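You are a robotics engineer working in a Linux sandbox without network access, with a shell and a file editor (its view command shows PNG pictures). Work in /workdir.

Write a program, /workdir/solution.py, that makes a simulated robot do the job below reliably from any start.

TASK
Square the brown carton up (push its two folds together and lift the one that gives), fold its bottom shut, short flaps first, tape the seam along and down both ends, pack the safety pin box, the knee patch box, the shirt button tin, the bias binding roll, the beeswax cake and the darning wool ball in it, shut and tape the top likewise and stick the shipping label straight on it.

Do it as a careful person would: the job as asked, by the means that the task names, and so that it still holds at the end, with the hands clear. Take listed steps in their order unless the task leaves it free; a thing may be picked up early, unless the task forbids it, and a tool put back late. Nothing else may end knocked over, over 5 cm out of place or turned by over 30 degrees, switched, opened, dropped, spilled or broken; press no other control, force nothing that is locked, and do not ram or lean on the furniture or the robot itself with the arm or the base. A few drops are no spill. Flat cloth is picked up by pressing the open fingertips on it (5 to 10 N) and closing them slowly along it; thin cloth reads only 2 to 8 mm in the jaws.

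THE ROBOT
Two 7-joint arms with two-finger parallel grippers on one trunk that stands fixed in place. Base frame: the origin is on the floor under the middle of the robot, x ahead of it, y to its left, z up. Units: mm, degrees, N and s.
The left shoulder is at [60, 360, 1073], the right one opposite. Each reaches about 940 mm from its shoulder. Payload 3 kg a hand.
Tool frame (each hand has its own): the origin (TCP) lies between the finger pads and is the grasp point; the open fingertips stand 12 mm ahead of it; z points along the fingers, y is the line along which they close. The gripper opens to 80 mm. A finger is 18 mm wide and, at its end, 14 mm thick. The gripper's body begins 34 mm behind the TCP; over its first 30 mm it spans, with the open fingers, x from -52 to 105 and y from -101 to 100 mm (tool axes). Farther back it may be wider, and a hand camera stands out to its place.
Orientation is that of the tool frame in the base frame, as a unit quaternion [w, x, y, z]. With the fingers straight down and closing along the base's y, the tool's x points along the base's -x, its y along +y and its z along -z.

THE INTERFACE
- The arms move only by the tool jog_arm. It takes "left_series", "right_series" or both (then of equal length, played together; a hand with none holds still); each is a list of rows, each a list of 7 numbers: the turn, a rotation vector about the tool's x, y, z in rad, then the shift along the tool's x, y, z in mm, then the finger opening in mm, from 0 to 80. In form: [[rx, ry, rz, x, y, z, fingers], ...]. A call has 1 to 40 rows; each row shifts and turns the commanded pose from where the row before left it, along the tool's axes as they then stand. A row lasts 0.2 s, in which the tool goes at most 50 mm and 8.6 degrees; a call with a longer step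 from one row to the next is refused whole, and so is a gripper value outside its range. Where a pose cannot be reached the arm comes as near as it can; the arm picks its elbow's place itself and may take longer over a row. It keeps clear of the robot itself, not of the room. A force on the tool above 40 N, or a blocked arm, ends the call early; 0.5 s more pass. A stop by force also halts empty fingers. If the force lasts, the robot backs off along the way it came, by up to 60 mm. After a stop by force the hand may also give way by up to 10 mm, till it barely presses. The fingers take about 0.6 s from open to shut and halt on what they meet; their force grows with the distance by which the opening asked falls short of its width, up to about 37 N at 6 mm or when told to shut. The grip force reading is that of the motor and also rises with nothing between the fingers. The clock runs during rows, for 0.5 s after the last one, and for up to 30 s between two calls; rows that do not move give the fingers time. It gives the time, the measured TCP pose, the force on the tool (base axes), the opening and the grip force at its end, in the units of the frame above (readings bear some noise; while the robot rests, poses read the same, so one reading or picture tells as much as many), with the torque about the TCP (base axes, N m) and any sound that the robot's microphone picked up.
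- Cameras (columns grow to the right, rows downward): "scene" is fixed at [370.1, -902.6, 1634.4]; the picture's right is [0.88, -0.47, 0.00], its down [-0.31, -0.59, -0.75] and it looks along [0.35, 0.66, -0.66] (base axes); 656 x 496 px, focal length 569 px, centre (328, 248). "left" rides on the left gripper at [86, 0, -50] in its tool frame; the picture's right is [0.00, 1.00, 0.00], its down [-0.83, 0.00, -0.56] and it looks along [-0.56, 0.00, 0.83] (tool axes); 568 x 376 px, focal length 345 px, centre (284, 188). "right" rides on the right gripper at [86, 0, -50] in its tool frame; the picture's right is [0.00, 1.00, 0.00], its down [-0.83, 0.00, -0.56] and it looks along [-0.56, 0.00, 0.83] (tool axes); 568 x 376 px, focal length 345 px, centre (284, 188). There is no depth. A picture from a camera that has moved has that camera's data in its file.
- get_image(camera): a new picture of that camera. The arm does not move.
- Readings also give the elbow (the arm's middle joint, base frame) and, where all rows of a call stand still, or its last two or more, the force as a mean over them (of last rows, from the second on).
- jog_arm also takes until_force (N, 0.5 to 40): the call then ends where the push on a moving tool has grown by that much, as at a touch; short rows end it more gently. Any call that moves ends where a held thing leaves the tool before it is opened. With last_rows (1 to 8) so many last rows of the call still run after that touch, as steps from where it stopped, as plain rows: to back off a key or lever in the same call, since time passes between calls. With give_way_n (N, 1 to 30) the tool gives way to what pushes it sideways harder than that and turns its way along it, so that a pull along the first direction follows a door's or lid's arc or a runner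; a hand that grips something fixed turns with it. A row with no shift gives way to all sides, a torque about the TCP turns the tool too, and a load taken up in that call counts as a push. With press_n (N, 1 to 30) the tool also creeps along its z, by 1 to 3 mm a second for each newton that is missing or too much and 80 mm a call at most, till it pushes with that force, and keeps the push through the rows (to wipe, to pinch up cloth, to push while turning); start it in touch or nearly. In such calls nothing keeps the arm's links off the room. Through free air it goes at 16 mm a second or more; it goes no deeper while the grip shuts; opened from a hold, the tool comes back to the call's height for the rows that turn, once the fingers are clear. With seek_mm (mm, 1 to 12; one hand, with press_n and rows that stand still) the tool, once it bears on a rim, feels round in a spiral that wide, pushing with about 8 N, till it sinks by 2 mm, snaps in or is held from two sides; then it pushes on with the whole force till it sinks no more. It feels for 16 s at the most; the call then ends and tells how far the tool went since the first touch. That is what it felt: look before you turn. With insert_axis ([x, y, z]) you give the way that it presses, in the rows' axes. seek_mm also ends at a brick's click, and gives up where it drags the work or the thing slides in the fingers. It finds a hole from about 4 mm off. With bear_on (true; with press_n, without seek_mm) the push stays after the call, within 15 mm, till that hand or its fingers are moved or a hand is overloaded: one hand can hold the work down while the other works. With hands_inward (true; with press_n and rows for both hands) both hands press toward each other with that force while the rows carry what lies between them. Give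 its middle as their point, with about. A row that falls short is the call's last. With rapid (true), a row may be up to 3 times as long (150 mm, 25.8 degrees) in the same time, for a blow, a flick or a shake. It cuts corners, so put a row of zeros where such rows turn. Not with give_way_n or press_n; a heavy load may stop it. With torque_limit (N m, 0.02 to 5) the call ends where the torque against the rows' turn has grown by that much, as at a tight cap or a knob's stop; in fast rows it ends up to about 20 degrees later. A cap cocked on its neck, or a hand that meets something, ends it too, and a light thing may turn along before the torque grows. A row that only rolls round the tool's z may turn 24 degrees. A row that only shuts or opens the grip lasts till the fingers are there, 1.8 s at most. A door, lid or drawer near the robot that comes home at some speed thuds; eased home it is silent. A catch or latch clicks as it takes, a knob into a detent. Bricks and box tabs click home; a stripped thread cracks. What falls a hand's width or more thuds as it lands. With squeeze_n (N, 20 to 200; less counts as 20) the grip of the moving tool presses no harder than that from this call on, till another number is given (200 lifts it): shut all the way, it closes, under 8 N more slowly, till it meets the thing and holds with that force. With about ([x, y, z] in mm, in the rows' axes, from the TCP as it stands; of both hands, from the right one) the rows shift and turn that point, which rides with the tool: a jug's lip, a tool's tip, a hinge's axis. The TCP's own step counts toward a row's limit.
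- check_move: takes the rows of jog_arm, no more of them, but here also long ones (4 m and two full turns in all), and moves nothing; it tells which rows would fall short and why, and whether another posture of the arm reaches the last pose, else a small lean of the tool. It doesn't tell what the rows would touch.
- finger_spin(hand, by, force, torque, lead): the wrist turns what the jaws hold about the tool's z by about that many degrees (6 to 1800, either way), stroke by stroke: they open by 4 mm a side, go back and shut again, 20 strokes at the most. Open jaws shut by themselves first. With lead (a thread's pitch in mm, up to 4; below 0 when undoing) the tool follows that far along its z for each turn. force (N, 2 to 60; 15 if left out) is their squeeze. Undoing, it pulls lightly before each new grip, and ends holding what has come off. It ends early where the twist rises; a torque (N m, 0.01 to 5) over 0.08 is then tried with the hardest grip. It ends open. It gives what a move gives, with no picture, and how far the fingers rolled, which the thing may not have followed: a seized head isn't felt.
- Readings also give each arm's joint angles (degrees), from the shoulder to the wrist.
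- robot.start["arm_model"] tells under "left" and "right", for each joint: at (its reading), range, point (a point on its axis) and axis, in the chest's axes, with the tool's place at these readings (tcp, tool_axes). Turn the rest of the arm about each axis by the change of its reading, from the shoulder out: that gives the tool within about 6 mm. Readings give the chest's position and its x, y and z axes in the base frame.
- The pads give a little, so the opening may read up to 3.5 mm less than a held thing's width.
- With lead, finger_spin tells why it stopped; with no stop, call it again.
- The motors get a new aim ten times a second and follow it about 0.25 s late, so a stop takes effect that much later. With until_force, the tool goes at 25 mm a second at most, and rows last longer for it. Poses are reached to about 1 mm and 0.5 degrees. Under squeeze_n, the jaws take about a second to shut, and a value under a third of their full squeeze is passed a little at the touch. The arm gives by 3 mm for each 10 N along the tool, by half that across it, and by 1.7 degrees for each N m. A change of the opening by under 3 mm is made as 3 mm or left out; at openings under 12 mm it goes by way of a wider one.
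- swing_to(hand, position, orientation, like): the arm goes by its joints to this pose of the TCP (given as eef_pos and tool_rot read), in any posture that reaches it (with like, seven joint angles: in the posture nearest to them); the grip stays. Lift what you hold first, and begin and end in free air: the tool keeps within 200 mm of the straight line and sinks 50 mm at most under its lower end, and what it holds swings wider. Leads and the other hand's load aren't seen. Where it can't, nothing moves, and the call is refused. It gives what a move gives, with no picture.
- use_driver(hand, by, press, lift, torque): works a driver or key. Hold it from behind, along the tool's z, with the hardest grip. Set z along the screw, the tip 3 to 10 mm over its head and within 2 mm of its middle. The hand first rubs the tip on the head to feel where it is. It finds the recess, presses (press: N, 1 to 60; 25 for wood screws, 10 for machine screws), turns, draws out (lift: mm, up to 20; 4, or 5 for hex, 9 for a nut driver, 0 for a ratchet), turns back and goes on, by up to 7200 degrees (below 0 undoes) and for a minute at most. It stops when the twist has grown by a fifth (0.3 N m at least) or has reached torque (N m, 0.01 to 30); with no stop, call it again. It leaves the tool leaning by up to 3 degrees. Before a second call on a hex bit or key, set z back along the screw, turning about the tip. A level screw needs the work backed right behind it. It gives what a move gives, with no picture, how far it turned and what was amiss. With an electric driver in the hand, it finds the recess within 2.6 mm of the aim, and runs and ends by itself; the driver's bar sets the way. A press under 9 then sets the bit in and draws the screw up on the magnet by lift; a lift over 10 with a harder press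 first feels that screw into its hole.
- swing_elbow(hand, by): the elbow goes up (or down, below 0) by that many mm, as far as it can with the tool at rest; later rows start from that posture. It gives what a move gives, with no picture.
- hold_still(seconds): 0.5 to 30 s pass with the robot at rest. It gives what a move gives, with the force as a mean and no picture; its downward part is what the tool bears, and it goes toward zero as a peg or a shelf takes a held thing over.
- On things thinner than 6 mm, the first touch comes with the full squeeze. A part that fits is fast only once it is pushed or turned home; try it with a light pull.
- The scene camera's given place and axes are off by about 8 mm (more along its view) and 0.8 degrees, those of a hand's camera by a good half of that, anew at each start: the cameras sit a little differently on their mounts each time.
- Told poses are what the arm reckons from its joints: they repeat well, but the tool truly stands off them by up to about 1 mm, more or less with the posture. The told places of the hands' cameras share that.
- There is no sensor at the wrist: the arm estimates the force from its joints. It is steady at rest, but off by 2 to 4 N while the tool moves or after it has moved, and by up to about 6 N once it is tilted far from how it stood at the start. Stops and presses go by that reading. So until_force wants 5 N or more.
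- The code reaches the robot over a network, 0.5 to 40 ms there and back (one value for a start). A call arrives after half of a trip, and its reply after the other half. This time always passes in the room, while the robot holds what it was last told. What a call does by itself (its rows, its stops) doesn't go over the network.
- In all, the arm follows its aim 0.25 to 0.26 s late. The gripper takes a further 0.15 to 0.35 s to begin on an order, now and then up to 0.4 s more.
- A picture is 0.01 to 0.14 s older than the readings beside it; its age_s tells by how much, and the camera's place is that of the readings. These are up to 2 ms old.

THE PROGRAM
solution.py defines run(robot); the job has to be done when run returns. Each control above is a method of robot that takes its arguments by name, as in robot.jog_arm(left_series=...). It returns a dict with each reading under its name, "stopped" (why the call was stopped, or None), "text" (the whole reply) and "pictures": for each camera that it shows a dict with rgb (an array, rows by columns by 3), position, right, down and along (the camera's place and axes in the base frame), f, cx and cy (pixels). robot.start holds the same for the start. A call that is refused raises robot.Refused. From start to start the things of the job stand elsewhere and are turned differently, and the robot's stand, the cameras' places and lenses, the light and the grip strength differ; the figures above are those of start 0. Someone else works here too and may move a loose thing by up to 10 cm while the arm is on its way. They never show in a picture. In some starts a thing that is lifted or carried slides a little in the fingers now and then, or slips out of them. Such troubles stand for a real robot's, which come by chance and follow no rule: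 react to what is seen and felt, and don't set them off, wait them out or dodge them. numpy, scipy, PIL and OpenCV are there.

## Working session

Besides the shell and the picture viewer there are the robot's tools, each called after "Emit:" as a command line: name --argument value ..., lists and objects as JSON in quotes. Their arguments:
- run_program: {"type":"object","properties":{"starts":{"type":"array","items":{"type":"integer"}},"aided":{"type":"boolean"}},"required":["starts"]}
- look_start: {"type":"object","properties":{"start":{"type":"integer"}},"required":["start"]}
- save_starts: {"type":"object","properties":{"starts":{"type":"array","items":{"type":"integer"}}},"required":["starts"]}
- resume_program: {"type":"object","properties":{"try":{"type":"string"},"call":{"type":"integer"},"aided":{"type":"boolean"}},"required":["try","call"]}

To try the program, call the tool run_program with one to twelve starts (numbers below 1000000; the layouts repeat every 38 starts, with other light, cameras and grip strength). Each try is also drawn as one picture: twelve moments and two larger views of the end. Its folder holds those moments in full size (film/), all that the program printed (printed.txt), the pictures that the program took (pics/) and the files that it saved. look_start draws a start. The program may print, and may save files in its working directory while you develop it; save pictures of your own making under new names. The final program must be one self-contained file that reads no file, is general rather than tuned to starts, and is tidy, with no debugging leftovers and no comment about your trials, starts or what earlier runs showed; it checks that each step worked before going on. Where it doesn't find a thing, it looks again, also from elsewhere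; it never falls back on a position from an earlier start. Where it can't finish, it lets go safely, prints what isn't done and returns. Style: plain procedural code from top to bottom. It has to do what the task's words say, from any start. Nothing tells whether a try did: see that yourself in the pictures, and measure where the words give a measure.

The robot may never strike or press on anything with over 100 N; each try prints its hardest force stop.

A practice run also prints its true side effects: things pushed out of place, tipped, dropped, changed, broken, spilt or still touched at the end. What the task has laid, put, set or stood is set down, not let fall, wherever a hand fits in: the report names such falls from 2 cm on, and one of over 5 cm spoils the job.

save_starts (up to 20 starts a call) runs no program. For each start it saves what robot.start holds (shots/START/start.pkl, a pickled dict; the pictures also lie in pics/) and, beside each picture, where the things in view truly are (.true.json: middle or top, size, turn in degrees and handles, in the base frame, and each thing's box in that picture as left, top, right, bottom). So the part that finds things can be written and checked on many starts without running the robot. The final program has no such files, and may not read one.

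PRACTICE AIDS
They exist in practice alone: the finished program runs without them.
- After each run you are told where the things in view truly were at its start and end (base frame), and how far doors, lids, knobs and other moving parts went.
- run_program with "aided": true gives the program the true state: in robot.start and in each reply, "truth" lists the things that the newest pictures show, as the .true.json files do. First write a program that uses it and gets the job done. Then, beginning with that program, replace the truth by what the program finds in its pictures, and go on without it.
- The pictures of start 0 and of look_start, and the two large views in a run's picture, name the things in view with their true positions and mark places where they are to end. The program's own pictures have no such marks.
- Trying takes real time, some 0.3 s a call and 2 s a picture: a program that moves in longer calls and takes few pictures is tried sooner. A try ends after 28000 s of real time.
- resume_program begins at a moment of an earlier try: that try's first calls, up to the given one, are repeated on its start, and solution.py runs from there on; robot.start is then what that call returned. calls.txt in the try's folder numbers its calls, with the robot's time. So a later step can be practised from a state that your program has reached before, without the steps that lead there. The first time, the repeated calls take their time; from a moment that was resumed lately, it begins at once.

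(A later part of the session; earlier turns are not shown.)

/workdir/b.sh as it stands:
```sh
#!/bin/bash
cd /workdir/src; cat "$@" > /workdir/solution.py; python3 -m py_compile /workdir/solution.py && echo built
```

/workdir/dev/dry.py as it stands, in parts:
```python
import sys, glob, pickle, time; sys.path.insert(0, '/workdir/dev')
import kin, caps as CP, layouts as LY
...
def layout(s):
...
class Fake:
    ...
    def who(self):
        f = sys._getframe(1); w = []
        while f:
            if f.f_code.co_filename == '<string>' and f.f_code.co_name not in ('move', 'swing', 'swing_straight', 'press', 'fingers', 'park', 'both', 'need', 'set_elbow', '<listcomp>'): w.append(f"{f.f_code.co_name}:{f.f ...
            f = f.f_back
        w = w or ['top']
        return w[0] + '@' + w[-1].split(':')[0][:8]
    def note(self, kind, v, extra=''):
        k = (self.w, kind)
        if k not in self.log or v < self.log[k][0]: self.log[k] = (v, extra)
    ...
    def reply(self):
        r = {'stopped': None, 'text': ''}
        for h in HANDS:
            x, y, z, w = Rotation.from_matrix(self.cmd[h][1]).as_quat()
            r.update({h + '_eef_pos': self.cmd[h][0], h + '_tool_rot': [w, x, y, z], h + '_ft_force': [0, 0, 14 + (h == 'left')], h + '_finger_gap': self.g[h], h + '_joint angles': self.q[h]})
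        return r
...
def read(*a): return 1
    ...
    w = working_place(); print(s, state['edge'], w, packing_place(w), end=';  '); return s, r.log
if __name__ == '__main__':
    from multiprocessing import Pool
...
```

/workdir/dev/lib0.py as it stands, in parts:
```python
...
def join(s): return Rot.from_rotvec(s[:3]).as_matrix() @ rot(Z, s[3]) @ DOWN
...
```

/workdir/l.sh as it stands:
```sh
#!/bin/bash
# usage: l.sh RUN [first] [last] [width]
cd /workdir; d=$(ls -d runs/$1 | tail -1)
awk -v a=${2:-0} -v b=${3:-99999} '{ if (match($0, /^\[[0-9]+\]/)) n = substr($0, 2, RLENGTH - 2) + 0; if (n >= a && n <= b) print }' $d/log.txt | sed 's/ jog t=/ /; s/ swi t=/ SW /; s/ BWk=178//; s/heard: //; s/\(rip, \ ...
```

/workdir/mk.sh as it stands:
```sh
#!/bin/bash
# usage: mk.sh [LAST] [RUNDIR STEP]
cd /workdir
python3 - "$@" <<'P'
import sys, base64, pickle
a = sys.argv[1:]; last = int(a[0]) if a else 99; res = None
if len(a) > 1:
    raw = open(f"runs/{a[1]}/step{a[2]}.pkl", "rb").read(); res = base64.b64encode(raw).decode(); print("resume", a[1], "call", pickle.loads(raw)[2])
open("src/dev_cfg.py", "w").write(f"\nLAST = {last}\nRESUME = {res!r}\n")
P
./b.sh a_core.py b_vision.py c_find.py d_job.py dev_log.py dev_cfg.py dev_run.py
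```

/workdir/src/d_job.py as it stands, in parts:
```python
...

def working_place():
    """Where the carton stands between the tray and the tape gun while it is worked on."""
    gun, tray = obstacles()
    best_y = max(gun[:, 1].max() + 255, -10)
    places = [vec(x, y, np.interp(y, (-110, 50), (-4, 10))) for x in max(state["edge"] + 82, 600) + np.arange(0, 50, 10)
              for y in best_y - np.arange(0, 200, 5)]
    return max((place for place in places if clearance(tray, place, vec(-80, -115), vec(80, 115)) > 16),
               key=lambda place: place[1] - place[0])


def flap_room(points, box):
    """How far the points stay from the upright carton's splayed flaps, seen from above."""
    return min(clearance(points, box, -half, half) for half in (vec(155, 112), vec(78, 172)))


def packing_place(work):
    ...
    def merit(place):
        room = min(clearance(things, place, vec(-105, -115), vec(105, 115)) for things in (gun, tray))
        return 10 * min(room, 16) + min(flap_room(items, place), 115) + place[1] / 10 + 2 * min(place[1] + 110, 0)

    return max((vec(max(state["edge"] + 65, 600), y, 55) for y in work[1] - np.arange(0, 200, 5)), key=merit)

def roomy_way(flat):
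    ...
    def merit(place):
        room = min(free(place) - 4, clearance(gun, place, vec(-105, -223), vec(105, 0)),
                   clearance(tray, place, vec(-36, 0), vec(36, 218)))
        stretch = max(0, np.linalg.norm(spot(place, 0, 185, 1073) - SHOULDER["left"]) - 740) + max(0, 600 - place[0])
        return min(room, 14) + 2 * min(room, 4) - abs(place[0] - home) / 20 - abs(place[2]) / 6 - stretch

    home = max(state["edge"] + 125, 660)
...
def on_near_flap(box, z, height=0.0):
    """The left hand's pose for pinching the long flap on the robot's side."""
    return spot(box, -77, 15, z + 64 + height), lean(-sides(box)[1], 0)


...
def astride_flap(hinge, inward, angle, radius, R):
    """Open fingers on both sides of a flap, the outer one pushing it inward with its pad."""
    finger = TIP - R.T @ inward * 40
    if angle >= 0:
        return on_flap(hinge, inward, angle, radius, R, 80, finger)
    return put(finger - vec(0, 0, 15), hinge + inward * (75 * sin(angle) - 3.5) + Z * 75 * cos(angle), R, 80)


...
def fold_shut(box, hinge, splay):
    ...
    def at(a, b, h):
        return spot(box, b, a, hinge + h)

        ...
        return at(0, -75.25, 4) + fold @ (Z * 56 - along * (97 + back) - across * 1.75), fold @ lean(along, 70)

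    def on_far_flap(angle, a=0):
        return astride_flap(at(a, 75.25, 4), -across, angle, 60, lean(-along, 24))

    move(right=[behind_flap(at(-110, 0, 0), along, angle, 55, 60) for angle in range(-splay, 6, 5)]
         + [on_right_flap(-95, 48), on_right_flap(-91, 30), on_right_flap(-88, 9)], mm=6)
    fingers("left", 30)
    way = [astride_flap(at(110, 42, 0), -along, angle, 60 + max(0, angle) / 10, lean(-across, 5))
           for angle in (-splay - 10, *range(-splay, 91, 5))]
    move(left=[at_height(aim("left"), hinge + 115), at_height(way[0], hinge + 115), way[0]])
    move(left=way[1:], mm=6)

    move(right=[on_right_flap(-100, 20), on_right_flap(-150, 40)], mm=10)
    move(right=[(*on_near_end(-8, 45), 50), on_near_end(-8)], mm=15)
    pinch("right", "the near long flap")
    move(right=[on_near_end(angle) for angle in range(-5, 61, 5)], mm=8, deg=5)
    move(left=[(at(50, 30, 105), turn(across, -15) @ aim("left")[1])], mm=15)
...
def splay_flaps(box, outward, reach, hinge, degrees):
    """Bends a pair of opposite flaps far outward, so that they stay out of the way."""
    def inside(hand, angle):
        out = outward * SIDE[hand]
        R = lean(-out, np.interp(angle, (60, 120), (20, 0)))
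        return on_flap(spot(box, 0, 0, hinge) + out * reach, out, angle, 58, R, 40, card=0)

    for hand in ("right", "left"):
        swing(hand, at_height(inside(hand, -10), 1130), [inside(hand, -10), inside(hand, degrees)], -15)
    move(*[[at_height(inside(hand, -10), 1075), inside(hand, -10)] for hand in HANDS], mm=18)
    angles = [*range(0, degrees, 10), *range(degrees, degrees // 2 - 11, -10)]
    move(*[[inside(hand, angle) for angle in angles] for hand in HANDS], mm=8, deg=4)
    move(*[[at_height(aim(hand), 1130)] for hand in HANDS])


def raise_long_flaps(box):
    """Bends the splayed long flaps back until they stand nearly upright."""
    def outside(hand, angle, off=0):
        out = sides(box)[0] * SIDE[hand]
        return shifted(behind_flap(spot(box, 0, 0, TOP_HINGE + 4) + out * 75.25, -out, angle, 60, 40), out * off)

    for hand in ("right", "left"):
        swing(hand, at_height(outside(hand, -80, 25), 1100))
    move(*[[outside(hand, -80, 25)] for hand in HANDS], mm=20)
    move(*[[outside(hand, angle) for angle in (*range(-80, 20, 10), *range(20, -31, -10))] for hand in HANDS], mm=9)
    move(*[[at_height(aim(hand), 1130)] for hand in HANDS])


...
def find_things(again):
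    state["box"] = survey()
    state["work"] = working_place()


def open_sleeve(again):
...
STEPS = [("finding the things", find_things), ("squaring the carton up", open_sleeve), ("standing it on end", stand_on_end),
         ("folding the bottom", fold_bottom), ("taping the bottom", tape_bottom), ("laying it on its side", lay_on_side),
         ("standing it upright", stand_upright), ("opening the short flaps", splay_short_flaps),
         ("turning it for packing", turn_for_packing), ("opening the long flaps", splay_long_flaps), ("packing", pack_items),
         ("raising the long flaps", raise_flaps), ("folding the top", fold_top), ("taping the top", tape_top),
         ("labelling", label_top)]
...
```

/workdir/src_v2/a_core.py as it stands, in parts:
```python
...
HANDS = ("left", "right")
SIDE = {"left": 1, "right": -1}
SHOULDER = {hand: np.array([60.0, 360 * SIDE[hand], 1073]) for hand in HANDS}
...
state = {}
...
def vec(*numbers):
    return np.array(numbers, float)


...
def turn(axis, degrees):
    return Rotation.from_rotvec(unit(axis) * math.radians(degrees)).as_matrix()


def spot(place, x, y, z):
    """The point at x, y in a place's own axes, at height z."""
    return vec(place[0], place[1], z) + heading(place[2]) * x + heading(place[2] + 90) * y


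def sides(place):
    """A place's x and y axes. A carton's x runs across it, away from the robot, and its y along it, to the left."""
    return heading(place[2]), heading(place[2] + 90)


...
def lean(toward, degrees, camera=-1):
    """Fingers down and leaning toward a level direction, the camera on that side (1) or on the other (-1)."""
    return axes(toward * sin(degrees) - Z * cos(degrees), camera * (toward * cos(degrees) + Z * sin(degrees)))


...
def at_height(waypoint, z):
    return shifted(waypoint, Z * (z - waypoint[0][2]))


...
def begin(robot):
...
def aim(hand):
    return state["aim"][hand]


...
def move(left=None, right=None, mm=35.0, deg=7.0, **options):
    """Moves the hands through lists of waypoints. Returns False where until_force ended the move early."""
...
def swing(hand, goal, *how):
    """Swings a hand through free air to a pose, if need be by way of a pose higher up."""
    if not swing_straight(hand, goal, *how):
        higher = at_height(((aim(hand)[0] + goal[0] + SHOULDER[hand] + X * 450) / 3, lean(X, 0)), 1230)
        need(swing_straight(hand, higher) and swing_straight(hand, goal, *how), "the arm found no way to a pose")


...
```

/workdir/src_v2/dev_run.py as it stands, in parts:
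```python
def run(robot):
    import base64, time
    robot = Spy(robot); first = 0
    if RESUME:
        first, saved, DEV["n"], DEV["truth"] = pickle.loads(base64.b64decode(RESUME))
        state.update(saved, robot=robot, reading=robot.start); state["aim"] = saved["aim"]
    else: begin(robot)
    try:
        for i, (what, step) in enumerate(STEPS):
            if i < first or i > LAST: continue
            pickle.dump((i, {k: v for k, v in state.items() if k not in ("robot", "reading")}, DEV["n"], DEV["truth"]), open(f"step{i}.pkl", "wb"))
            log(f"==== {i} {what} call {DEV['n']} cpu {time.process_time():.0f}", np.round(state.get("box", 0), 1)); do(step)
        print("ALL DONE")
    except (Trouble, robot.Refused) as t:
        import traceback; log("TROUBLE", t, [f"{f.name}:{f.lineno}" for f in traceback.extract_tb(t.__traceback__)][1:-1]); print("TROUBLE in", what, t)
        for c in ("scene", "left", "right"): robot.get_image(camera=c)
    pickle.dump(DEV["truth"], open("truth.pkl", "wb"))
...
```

View /tmp/m.png

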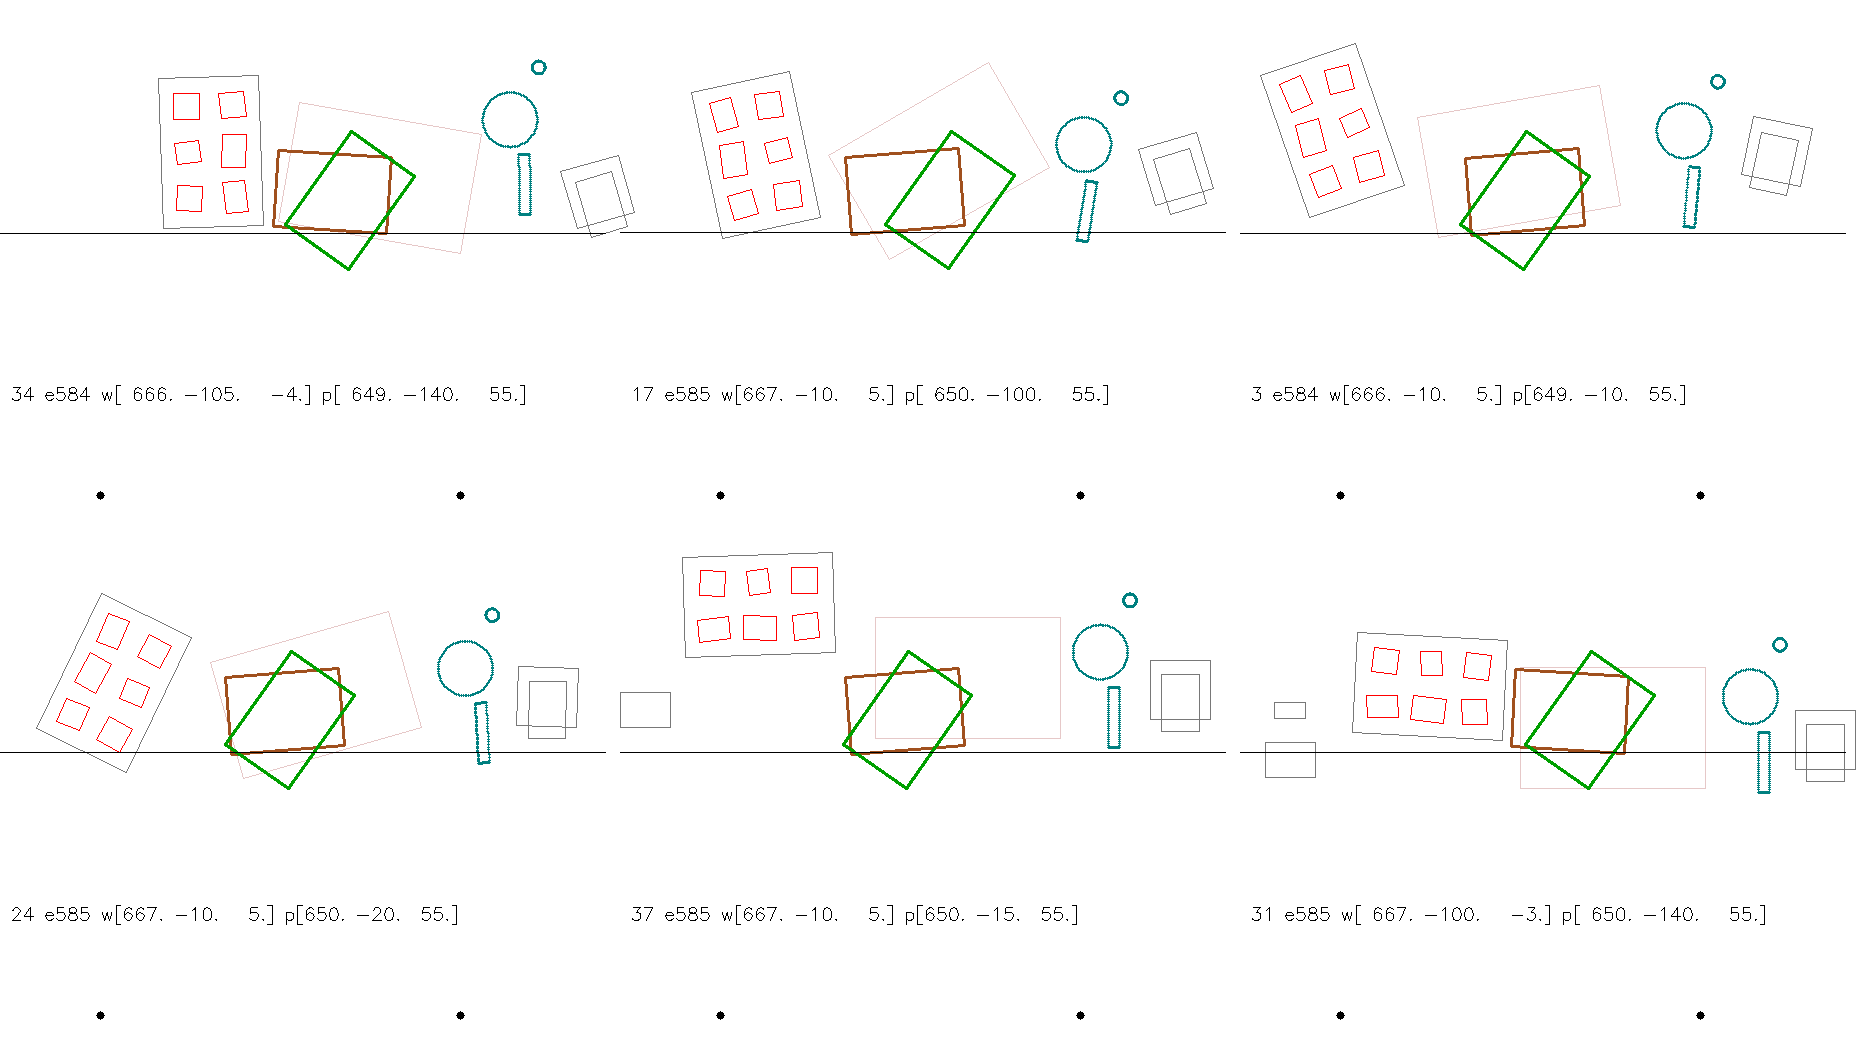

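```bash
cd /workdir && cat > dev/excess.py <<'P'
import sys; sys.path.insert(0,'/workdir/dev')
import dry
from dry import *
def excess(h, p, R):
    d = p - R[:, 2] * 207 - SHOULDER[h]; a = d @ R[:, 2]; rho = np.linalg.norm(d - a * R[:, 2]); return np.hypot(rho - 88, a) - 719
class Quick(Fake):
    def jog_arm(self, **kw):
        self.w = self.who(); hs = [h for h in HANDS if h + '_series' in kw]
        for h in hs:
            for row in kw[h + '_series']:
                p, R = self.cmd[h]; self.cmd[h] = p + R @ row[3:6], R @ Rotation.from_rotvec(row[:3]).as_matrix(); self.g[h] = row[6]; self.note(h[0], -excess(h, *self.cmd[h]))
        return self.reply()
def sw(hand, goal, *a):
    r = state['robot']; r.w = 'S ' + r.who(); r.cmd[hand] = goal[:2]; state['aim'][hand] = goal[:2]; r.note(hand[0], -excess(hand, *goal[:2])); state['reading'] = r.reply(); return True
dry.swing_straight = sw
dry.postures = lambda h, goal, e: excess(h, *goal[:2]) < -3
def run(s):
    T = layout(s); r = Quick(s, T); begin(r)
    try: [step(False) for _, step in STEPS]
    except Trouble as t: print('TROUBLE', s, t, r.w)
    return r.log
if __name__ == '__main__':
    out = {}
    for s in eval(sys.argv[1]):
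        for k, (v, _) in run(s).items(): out.setdefault(k, []).append((round(-v), s))
    for k, L in out.items():
        L = sorted([x for x in L if x[0] > float(sys.argv[2])], reverse=True)
        if L: print(f"{k[0]:34s}{k[1]} " + " ".join(f"{s}:{v}" for v, s in L[:9]))
P
time OMP_NUM_THREADS=1 python3 dev/excess.py "list(range(38))" -14 | head -70
```

```text
slide_flat:82@open_sle            r 12:-7
S square_up:129@open_sle          r 12:-4
push_folds:112@open_sle           r 12:-12
push_folds:120@open_sle           r 12:-13
push_folds:122@open_sle           r 12:15
fold_shut:277@fold_bot            l 34:25
fold_shut:278@fold_bot            l 34:37
fold_shut:284@fold_bot            l 34:29
fold_shut:285@fold_bot            l 34:17
fold_shut:286@fold_bot            l 34:0
run_tape:450@tape_bot             l 34:1
run_tape:461@tape_bot             l 34:1
turn_for_packing:721@turn_for     l 34:11
S splay_flaps:300@splay_lo        l 34:10 17:-7
splay_flaps:301@splay_lo          l 34:5 17:-12
splay_flaps:303@splay_lo          l 34:-11
splay_flaps:304@splay_lo          l 34:18 17:4
S take_item:561@pack_ite          l 16:-12
set_in_carton:584@pack_ite        l 16:-4
set_in_carton:586@pack_ite        l 34:-2
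set_in_carton:590@pack_ite        l 34:-2
S raise_long_flaps:314@raise_fl   l 34:25 17:16 24:1 37:0 3:-1
raise_long_flaps:315@raise_fl     l 34:21 17:11 24:-4 37:-5 3:-6
raise_long_flaps:316@raise_fl     l 34:-1 17:-12
raise_long_flaps:317@raise_fl     l 34:19 17:7 24:-13
S take_near_flap:181@fold_top     l 34:13 17:-12
take_near_flap:182@fold_top       l 34:3
take_near_flap:183@fold_top       l 34:-10
fold_shut:278@fold_top            l 34:20
fold_shut:284@fold_top            l 34:12
fold_shut:285@fold_top            l 34:-5
real	0m46.412s
user	0m46.286s
sys	0m0.100s
```

```bash
cd /workdir && grep -h "out of reach" runs/088_*/log.txt runs/083_*/log.txt | cut -c1-230 | head -20; echo; grep -H "left the tool" runs/0[78]*/log.txt | cut -c1-200; echo; for r in runs/088_*; do echo $r $(tail -1 $r/printed.txt | cut -c1-100); done; ./l.sh 088_start12 28 66 200
```

```text
[63] push_folds:797 jog t=138 |l 643,114,1061.5 F=1.8,-0.4,-0.1 g=40.0 |r 840,-272,1076.6 F=0.3,0.0,0.4 g=40.0 <right hand out of reach, approached as far as the arm can: row 6 (row 6: the arm is stretched; short by 18.0 mm and 0.
TROUBLE a pose was out of reach ['do:1422', 'open_sleeve:1336', 'square_up:808', 'push_folds:797', 'move:219']
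[414] back_off:305 jog t=864 |r 540,-626,976.1 F=1.7,0.0,-4.8 g=30.4 <right hand out of reach, approached as far as the arm can: row 1 (row 1: the arm can't take that pose from this posture; short by 0.0 mm and 3.0 degrees)> <ship
TROUBLE a pose was out of reach ['do:1386', 'back_off:1500', 'back_off:305', 'fingers:219', 'move:214']

runs/080_start1/log.txt:[104] tape_seam:1006 jog t=223 |r 601,-218,1215.1 F=0.4,-1.2,0.5 g=0.0 TIGHT r j5=-162 <heard: thud> <stopped in row 4 (right hand): the held thing left the tool> C[514, -55, 1
runs/080_start1/log.txt:TROUBLE a move was stopped: stopped in row 4 (right hand): the held thing left the tool; the commanded pose is now the measured one ['tape_bottom:1182', 'tape_seam:1006', 'move
runs/081_start1/log.txt:[105] experiment:1339 jog t=223 |l 591,27,1066.8 F=1.2,1.9,5.7 g=35.4 |r 608,-451,1045.8 F=-0.3,-0.5,0.1 g=0.0 <heard: thud> <stopped in row 5 (right hand): the held thing left
runs/081_start1/log.txt:SLIP a move was stopped: stopped in row 5 (right hand): the held thing left the tool; the commanded pose is now the measured one
runs/082_start1/log.txt:[112] experiment:1339 jog t=281 |r 759,-328,988.2 F=-1.2,-1.0,0.7 g=0.0 <stopped in row 32 (right hand): the held thing left the tool> C[519, -52, 1001]/-84/90  <tape [793, -31
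runs/082_start1/log.txt:[141] experiment:1339 jog t=440 |r 759,-347,991.7 F=-1.0,0.7,-0.6 g=0.0 <stopped in row 34 (right hand): the held thing left the tool> C[519, -52, 1001]/-84/90  <tape [817, -33
runs/082_start1/log.txt:[164] experiment:1339 jog t=550 |r 759,-331,988.5 F=-0.9,-2.0,-0.3 g=0.0 <stopped in row 39 (right hand): the held thing left the tool> C[519, -52, 1001]/-84/90  <tape [775, -3
runs/082_start1/log.txt:[200] experiment:1339 jog t=764 |r 760,-351,992.2 F=-0.8,0.1,0.1 g=0.0 <stopped in row 5 (right hand): the held thing left the tool> <tape [814, -336, 909]/16/0>
runs/082_start1/log.txt:[216] experiment:1339 jog t=828 |r 759,-349,992.4 F=-1.1,0.7,-3.0 g=0.0 <stopped in row 35 (right hand): the held thing left the tool> C[519, -52, 1001]/-84/90  <tape [798, -34
runs/083_start33/log.txt:[130] put_gun_back:1057 jog t=281 |r 520,-335,930.0 F=-0.2,1.8,-1.7 g=0.0 <stopped in row 4 (right hand): the held thing left the tool> <tape [552, -353, 909]/6/0>
runs/083_start5/log.txt:[94] run_tape:1088 jog t=199 |l 600,5,1067.4 F=-0.2,-1.3,6.0 g=36.5 |r 596,-302,1268.6 F=-2.8,0.7,1.4 g=0.0 <heard: thud, thud> <stopped in row 25 (right hand): the held thing 
runs/088_start27/log.txt:[105] run_tape:1110 jog t=220 |r 624,-219,1275.8 F=2.1,3.6,4.2 g=0.0 TIGHT r j5=-164 <heard: thud> <stopped in row 27 (right hand): the held thing left the tool> C[533, -52, 1

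runs/088_start0 ALL DONE
runs/088_start12 TROUBLE in squaring the carton up a pose was out of reach
runs/088_start16 ALL DONE
runs/088_start17 TROUBLE in packing the fingers did not get the darning wool ball
runs/088_start20 TROUBLE in taping the top the tape gun's roller did not find the carton
runs/088_start24 ALL DONE
runs/088_start27 TROUBLE in taping the bottom the fingers keep missing
runs/088_start3 ALL DONE
runs/088_start31 ALL DONE
runs/088_start33 ALL DONE
runs/088_start6 TROUBLE in labelling the label is not on the carton
runs/088_start9 ALL DONE
[28] park:305 SW 54 |r 420,-430,1230.0 F=0.9,0.8,0.1 g=80.1 q=-11,-34,-0,128,-0,86,-11 
   fit flat [560. -76.   6.] -> [557.6 -76.9   8.6] shear 1.7 share 0.54 [ 3.  3. -0.  0.]
   fit flat [557.6 -76.9   8.6] -> [558.5 -75.7   8.5] shear 2.1 share 0.97 [3. 2. 1. 2.]
   find tape gun [ 680.3 -328.4  138.3] true ([611.0, -323.0, 909.0], 4.0)
   find label [ 589.  -507.1   23.4] true ([589.0, -507.0, 955.0], -67.0)
   find tray [676.  328.2 -45.3] true ([677.0, 329.0, 887.0], -45.0)
   find safety pin box [579.1 361.4 -41.3] true ([579.0, 362.0, 896.0], -41.0)
   find knee patch box [643.4 296.2 -49.4] true ([644.0, 296.0, 898.0], -49.0)
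   find shirt button tin [707.7 230.6   0. ] true ([709.0, 231.0, 897.0], -41.0)
   find bias binding roll [645.1 426.7   0. ] true ([645.0, 426.0, 899.0], -49.0)
   find beeswax cake [709.8 361.1  23.7] true ([709.0, 361.0, 896.0], -41.0)
   find darning wool ball [773.8 294.8   0. ] true ([774.0, 295.0, 901.0], -49.0)
==== 1 squaring the carton up call 28 cpu 8 [558.5 -75.7   8.5]
[29] slide_flat:752 SW 62 |r 559,-76,1069.3 F=-0.6,0.1,0.4 g=80.1 q=21,5,9,113,-1,62,41 
[30] slide_flat:753 63 |r 558,-76,928.5 F=0.8,0.3,0.1 g=80.1
[31] slide_flat:754 64 |r 558,-76,905.5 F=0.7,0.2,1.3 g=80.1
[32] slide_flat:756 66 |r 559,-76,904.6 F=-5.1,-3.5,19.7 g=80.1
[33] slide_flat:757 71 |r 737,-73,904.4 F=-1.4,5.5,13.9 g=79.6 <pin [586, 380, 896]/-30/0> <patch [662, 328, 898]/-38/0> <button [738, 277, 897]/-30/0> <binding [637, 456, 899]/-38/0> <beeswax [713, 4
[34] slide_flat:758 74 |r 737,-75,1068.5 F=0.4,0.1,0.4 g=80.1
[35] look_down:540 SW 79 |r 740,-75,1270.3 F=-0.3,1.4,-1.0 g=80.1 q=23,16,3,80,-18,55,-148
[36] look_down:541 photo right
[37] look_down:540 SW 81 |r 625,-75,1270.0 F=0.9,0.3,0.1 g=80.1 q=24,-4,6,104,-21,51,-141
[38] look_down:541 photo right
   find flat carton [738.7 -76.9  12.7] true None
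   fit flat [738.7 -76.9  12.7] -> [737.6 -76.4  12.3] shear 2.0 share 0.98 [-1.  1.  0. -1.]
[39] slide_flat:752 SW 89 |r 738,-76,1069.2 F=0.5,0.5,1.1 g=80.1 q=24,36,-1,66,1,78,31
[40] slide_flat:753 90 |r 738,-76,928.5 F=0.7,0.2,1.4 g=80.1
[41] slide_flat:754 92 |r 738,-76,905.3 F=0.5,-0.3,2.2 g=80.1
[42] slide_flat:756 93 |r 738,-76,904.2 F=-6.2,-3.1,18.4 g=80.1
[43] slide_flat:757 97 |r 738,-72,904.4 F=2.2,5.4,13.2 g=79.4
[44] slide_flat:758 99 |r 736,-76,1068.4 F=1.3,0.4,0.4 g=80.1
[45] look_down:540 SW 104 |r 739,-75,1270.5 F=-0.3,2.3,-1.3 g=80.1 q=23,16,3,80,-18,54,-148
[46] look_down:541 photo right
[47] look_down:540 SW 105 |r 625,-75,1269.7 F=0.5,1.7,-1.1 g=80.1 q=25,-4,5,104,-21,51,-141
[48] look_down:541 photo right
   find flat carton [737.1 -75.6  26.8] true None
   fit flat [737.1 -75.6  26.8] -> [737.1 -74.   27.2] shear 2.3 share 1.00 [-1.  0. -0. -1.]
[49] square_up:804 SW 108 |r 833,-259,1062.5 F=-1.0,0.8,0.2 g=80.1 q=9,50,-0,45,-6,83,-108 <tape [612, -338, 909]/-4/0>
[50] square_up:805 SW 111 |l 641,114,1061.1 F=0.5,0.0,0.3 g=80.1 q=16,12,6,107,5,56,-43
[51] square_up:806 photo left C[705, -7, 882]/-63/0 
[52] square_up:806 photo right
   fit flat [737.1 -74.   27.2] -> [739.5 -73.9  27.1] shear 2.0 share 0.97 [ 2.  1. -2. -3.]
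[53] push_folds:787 114 |l 645,111,930.9 F=2.2,2.5,-1.5 g=40.0 |r 833,-256,932.7 F=-0.4,-0.3,0.4 g=40.0
[54] push_folds:788 115 |l 646,109,893.7 F=1.9,1.1,-0.4 g=40.0 |r 832,-254,894.1 F=-0.3,-0.1,0.8 g=40.0
[55] push_folds:789 118 |l 651,100,893.2 F=-2.2,6.0,0.9 g=40.0 |r 827,-246,903.5 F=3.0,-5.3,-0.9 g=40.0 C[704, -8, 885]/-63/1 
[56] push_folds:791 119 |l 654,99,893.4 F=-11.2,19.4,3.2 g=40.3 |r 826,-247,905.7 F=10.4,-18.7,1.8 g=40.0 C[704, -9, 882]/-63/0 BWk=174 LW=6 RW=6 
[57] push_folds:791 120 |l 654,99,893.5 F=-12.3,22.5,3.3 g=40.3 |r 826,-247,906.0 F=10.9,-21.0,1.8 g=40.0 C[705, -10, 882]/-63/0 BWk=173 LW=7 RW=7 
[58] push_folds:791 120 |l 654,99,893.5 F=-14.5,25.2,4.3 g=40.3 |r 826,-248,907.0 F=12.8,-23.1,2.1 g=40.0
[59] push_folds:794 123 |l 649,102,893.6 F=-0.6,5.1,-0.6 g=40.0 |r 825,-240,938.1 F=1.0,-4.4,-0.1 g=39.8 C[701, -6, 890]/-63/4 BWk=172 LW=8 RW=8 
[60] push_folds:795 132 |l 686,31,899.3 F=0.9,1.2,0.2 g=40.0 |r 831,-251,1016.4 F=1.3,-0.3,0.9 g=40.0 C[739, -80, 882]/-63/0 BWk=119 LW=61 RW=61 
[61] push_folds:795 134 |l 662,76,898.5 F=0.8,-0.6,-0.1 g=40.0 |r 824,-239,983.1 F=0.1,-0.7,0.9 g=40.0 C[715, -33, 882]/-63/0 BWk=138 LW=42 RW=42 
[62] push_folds:796 136 |l 662,76,898.5 F=1.3,-0.4,-0.2 g=40.0 |r 836,-261,982.0 F=-1.4,1.4,0.6 g=40.0 C[715, -33, 882]/-63/0 BWk=144 LW=36 RW=36 
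[63] push_folds:797 138 |l 643,114,1061.5 F=1.8,-0.4,-0.1 g=40.0 |r 840,-272,1076.6 F=0.3,0.0,0.4 g=40.0 <right hand out of reach, approached as far as the arm can: row 6 (row 6: the arm is stretched;
TROUBLE a pose was out of reach ['do:1422', 'open_sleeve:1336', 'square_up:808', 'push_folds:797', 'move:219']
```

```bash
cd /workdir && cp -r src src_v3 && cat > /tmp/e.py <<'P'
import sys; sys.path.insert(0,'dev'); from ed import *
sub(D, '''        return 10 * min(room, 16) + min(flap_room(items, place), 115) + place[1] / 10 + 2 * min(place[1] + 110, 0)

    return max((vec(max(state["edge"] + 65, 600), y, 55)''', '''        return 10 * min(room, 12) + min(flap_room(items, place), 115) + place[1] / 10 - 3 * stretch("left", place, 725)

    return max((vec(max(state["edge"] + 50, 600), y, 55)''')
sub(D, '''def working_place():''', '''def stretch(hand, point, easy):
    """By how much a point lies farther from a shoulder than is easy, seen from above."""
    return max(0, np.linalg.norm(point[:2] - SHOULDER[hand][:2]) - easy)


def working_place():''')
sub(D, '''vec(-80, -115), vec(80, 115)) > 16),''', '''vec(-80, -115), vec(80, 115)) > 16 - stretch("left", place, 730) / 4),''')
sub(D, '''        stretch = max(0, np.linalg.norm(spot(place, 0, 185, 1073) - SHOULDER["left"]) - 740) + max(0, 600 - place[0])
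        return min(room, 14) + 2 * min(room, 4) - abs(place[0] - home) / 20 - abs(place[2]) / 6 - stretch
''', '''        far = sum(stretch(hand, spot(place, 0, 185 * SIDE[hand], 0), 740) for hand in HANDS)
        return min(room, 14) + 2 * min(room, 4) - abs(place[0] - home) / 20 - abs(place[2]) / 6 - far - max(0, 600 - place[0])
''')
sub(D, '''    return spot(box, -77, 15, z + 64 + height), lean(-sides(box)[1], 0)''', '''    return spot(box, -77, 15, z + 64 + height), lean(-sides(box)[1], state["slant"] * 0.7)''')
sub(D, '''    way = [astride_flap(at(110, 42, 0), -along, angle, 60 + max(0, angle) / 10, lean(-across, 5))
''', '''    way = [astride_flap(at(110, 42, 0), -along, angle, 60 + max(0, angle) / 10, turn(across, -state["slant"]) @ lean(-across, 5))
''')
sub(D, '''angle, 60, lean(-along, 24))''', '''angle, 60, lean(-along, 24 + state["slant"] / 2))''')
sub(D, '''    state["work"] = working_place()
''', '''    state["work"] = working_place()
    state["slant"] = min(stretch("left", state["work"], 730), 20)       # the left hand leans to reach over a far carton
''')
sub(D, '''swing(hand, at_height(outside(hand, -80, 25), 1100))''', '''swing(hand, at_height(outside(hand, -80, 15), 1060))''')
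sub(D, '''    move(*[[outside(hand, -80, 25)] for hand in HANDS], mm=20)''', '''    move(*[[outside(hand, -80, 15)] for hand in HANDS], mm=20)''')
P
python3 /tmp/e.py; python3 - <<'P'
exec("".join(open('/workdir/src/' + f).read() for f in ('a_core.py',)))
print(turn(X,-20) @ lean(-X,5)[:,2], turn(X,-15) @ lean(-X,5)[:,2])
P
grep -n "raise_long_flaps:" runs/088_start3/log.txt | cut -c1-220;  grep -n "raise_long_flaps:" runs/088_start24/log.txt | cut -c1-220; grep -h "fit open" runs/088_*/log.txt | awk '{print $(NF-3), $(NF-2), $(NF-1), $NF}' | tr '\n' ';'
OMP_NUM_THREADS=1 python3 dev/excess.py "[34,17,12,3,24,37,16,8]" -14 | head -70
```

```text
[-0.08715574 -0.34071865 -0.93611681] [-0.08715574 -0.25783416 -0.96225019]
312:[269] raise_long_flaps:989 swi t=566 |r 550,-160,1100.0 F=-1.7,-0.5,0.5 g=40.2 q=20,-15,-1,139,39,32,-65 C[694, 51, 927]/-34/90 BTFk=-77 LTF=-47 RTF=-47 
313:[270] raise_long_flaps:989 swi t=569 |l 752,139,1100.6 F=-1.3,-3.9,0.2 g=62.3 q=7,53,2,35,30,106,-111 C[694, 51, 927]/-34/90 BTFk=-77 FTF=-73 LTF=-47 RTF=-47 
314:[271] raise_long_flaps:990 jog t=572 |l 752,139,978.3 F=-0.9,-1.0,-2.2 g=42.3 |r 550,-160,977.4 F=-0.9,-1.4,1.1 g=40.2 C[694, 51, 927]/-34/90 BTFk=-77 FTF=-73 
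315:[272] raise_long_flaps:991 jog t=579 |l 720,92,1031.7 F=-2.2,-1.6,0.4 g=39.3 |r 582,-112,1030.5 F=-0.9,-0.7,1.3 g=40.2 C[695, 52, 927]/-34/90 BTFk=-11 FTF=-11 LTF=-47 RTF=-47 
316:[273] raise_long_flaps:992 jog t=581 |l 720,92,1129.4 F=-0.4,-1.3,0.3 g=39.3 |r 582,-112,1129.5 F=-1.1,-0.1,0.7 g=40.2
308:[267] raise_long_flaps:989 swi t=560 |r 500,-158,1100.8 F=0.8,0.4,0.7 g=40.3 q=23,-23,-1,148,38,30,-62 C[643, 53, 927]/-34/90 BTFk=-76 LTF=-47 RTF=-46 
309:[268] raise_long_flaps:989 swi t=563 |l 703,140,1100.6 F=-2.1,-0.6,-1.2 g=61.9 q=6,34,5,68,29,94,-116 C[643, 53, 927]/-34/90 BTFk=-76 FTF=-73 LTF=-47 RTF=-46 
310:[269] raise_long_flaps:990 jog t=565 |l 703,140,978.1 F=-0.7,2.3,-1.9 g=38.9 |r 500,-158,978.5 F=-0.1,0.0,2.8 g=40.3 C[643, 53, 927]/-34/90 BTFk=-76 FTF=-73 
311:[270] raise_long_flaps:991 jog t=572 |l 670,93,1031.5 F=-1.7,2.0,-0.9 g=38.9 |r 533,-111,1031.5 F=0.5,-0.3,1.2 g=40.3 C[644, 54, 927]/-34/90 BTFk=-11 FTF=-11 LTF=-47 RTF=-46 
312:[271] raise_long_flaps:992 jog t=574 |l 670,92,1129.6 F=-1.6,0.4,-1.1 g=38.9 |r 532,-110,1130.7 F=0.6,0.2,0.5 g=40.3
1. 1. 1. -1.];-3. -49. 1. -50.];1. -49. -0. -46.];[-80. -48. -73. -48.];[-80. -48. -73. -48.];[-10. -47. -12. -49.];-5. -48. -12. -49.];2. 2. 3. -0.];1. -49. 1. -49.];2. -48. 4. -49.];[-80. -48. -75. -49.];[-80. -49. -74. -49.];[-10. -46. -12. -49.];1. -47. -11. -50.];[4. 1. 3. 0.];-1. -49. 2. -50.];2. -48. -0. -46.];[-81. -51. -73. -45.];2. 2. 2. -1.];5. -49. 1. -49.];1. -47. -0. -49.];[-81. -48. -74. -51.];[-81. -48. -73. -51.];[-10. -47. -12. -49.];-5. -48. -12. -49.];2. 1. 4. -0.];-0. -48. 2. -50.];2. -47. -1. -48.];[-81. -49. -73. -48.];[-81. -49. -73. -48.];-9. -47. -11. -46.];-7. -47. -11. -46.];1. 3. 1. -0.];-1. -49. 1. -49.];2. -47. -0. -49.];[-81. -47. -73. -51.];[-81. -47. -73. -52.];-9. -46. -11.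 -49.];-1. -48. -10. -42.];1. 2. 2. -0.];-1. -49. 1. -49.];1. -48. 3. -49.];[-80. -48. -74. -51.];[-80. -47. -74. -52.];[-10. -47. -11. -48.];-4. -48. -11. -48.];2. 1. 1. -0.];0. -50. -0. -50.];0. -48. 0. -49.];[-80. -48. -73. -49.];[-79. -47. -72. -49.];[-11. -47. -12. -49.];1. -49. -12. -50.];1. 2. 2. -1.];-1. -49. 1. -50.];2. -47. -1. -49.];[-80. -49. -73. -50.];[-80. -48. -74. -50.];[-10. -46. -11. -48.];-6. -48. -10. -48.];1. 2. 2. -0.];0. -49. 1. -49.];1. -47. 3. -49.];[-80. -49. -74. -49.];[-80. -49. -74. -49.];[-11. -47. -12. -49.];0. -48. -11. -49.];fold_shut:283@fold_bot            l 34:-11
fold_shut:290@fold_bot            l 34:-8
run_tape:455@tape_bot             l 34:-5
run_tape:466@tape_bot             l 34:-5
S splay_flaps:305@splay_lo        l 34:-5
splay_flaps:306@splay_lo          l 34:-10
splay_flaps:309@splay_lo          l 34:3
S take_item:566@pack_ite          l 16:-12
set_in_carton:589@pack_ite        l 16:-4
S raise_long_flaps:319@raise_fl   l 34:-3
raise_long_flaps:320@raise_fl     l 34:-7
raise_long_flaps:322@raise_fl     l 34:4 17:-12
```

```bash
cd /workdir && cat > /tmp/e.py <<'P'
import sys; sys.path.insert(0,'dev'); from ed import *
sub(D, '''at_height(outside(hand, -80, 15), 1060))''', '''at_height(outside(hand, -80, 20), 1060))''')
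sub(D, '''[[outside(hand, -80, 15)] for''', '''[[outside(hand, -80, 20)] for''')
s = open(D).read(); print(s.count('move(*[[at_height(aim(hand), 1130)] for hand in HANDS])'))
open(D, 'w').write(s.replace('move(*[[at_height(aim(hand), 1130)] for hand in HANDS])', 'move(*[[at_height(aim(hand), 1110)] for hand in HANDS])'))
sub('src/dev_run.py', '''state["aim"] = saved["aim"]''', '''state["aim"] = saved["aim"]; state.setdefault("slant", 0)''')
P
python3 /tmp/e.py; OMP_NUM_THREADS=1 python3 dev/dry.py "[34,17,12,37]" 10 | head -40
```

```text
2
17 585 [667. -10.   5.] [635. -80.  55.];  37 585 [667. -10.   5.] [635. -10.  55.];  34 584 [666. -95.  -3.] [ 634. -135.   55.];  12 428 [600.  -2.   5.] [600. -22.  55.];  run_tape:455@tape_bot     arms        -11 fore1/fore2  1: [34]
run_tape:456@tape_bot     arms        -16 fore1/fore2  1: [34]
run_tape:459@tape_bot     arms        -18 fore1/fore2  1: [34]
run_tape:462@tape_bot     arms        -29 fore1/wrist  3: [34, 17, 37]
run_tape:463@tape_bot     arms        -29 fore1/wrist  3: [34, 17, 37]
run_tape:466@tape_bot     arms        -21 fore1/fore2  1: [34]
take_item:570@pack_ite    obs l         2 bias binding roll/hand  2: [34, 17]
take_item:572@pack_ite    obs l         2 bias binding roll/hand  2: [34, 17]
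set_in_carton:589@pack_iteREACH l       7 [-16.  57.  10.  27.  15.  98.  88.]  1: [37]
run_tape:456@tape_top     arms          9 fore1/fore2  1: [34]
run_tape:459@tape_top     arms          9 fore1/fore2  1: [34]
run_tape:459@tape_top     obs r         5 order tray/hand  2: [17, 34]
run_tape:462@tape_top     arms         -1 fore1/fore2  1: [34]
run_tape:462@tape_top     obs r         6 order tray/hand  2: [17, 34]
run_tape:463@tape_top     arms         -1 fore1/fore2  1: [34]
run_tape:466@tape_top     arms          7 fore1/fore2  1: [34]
```

```bash
cd /workdir && ./mk.sh
```

```text
built
```

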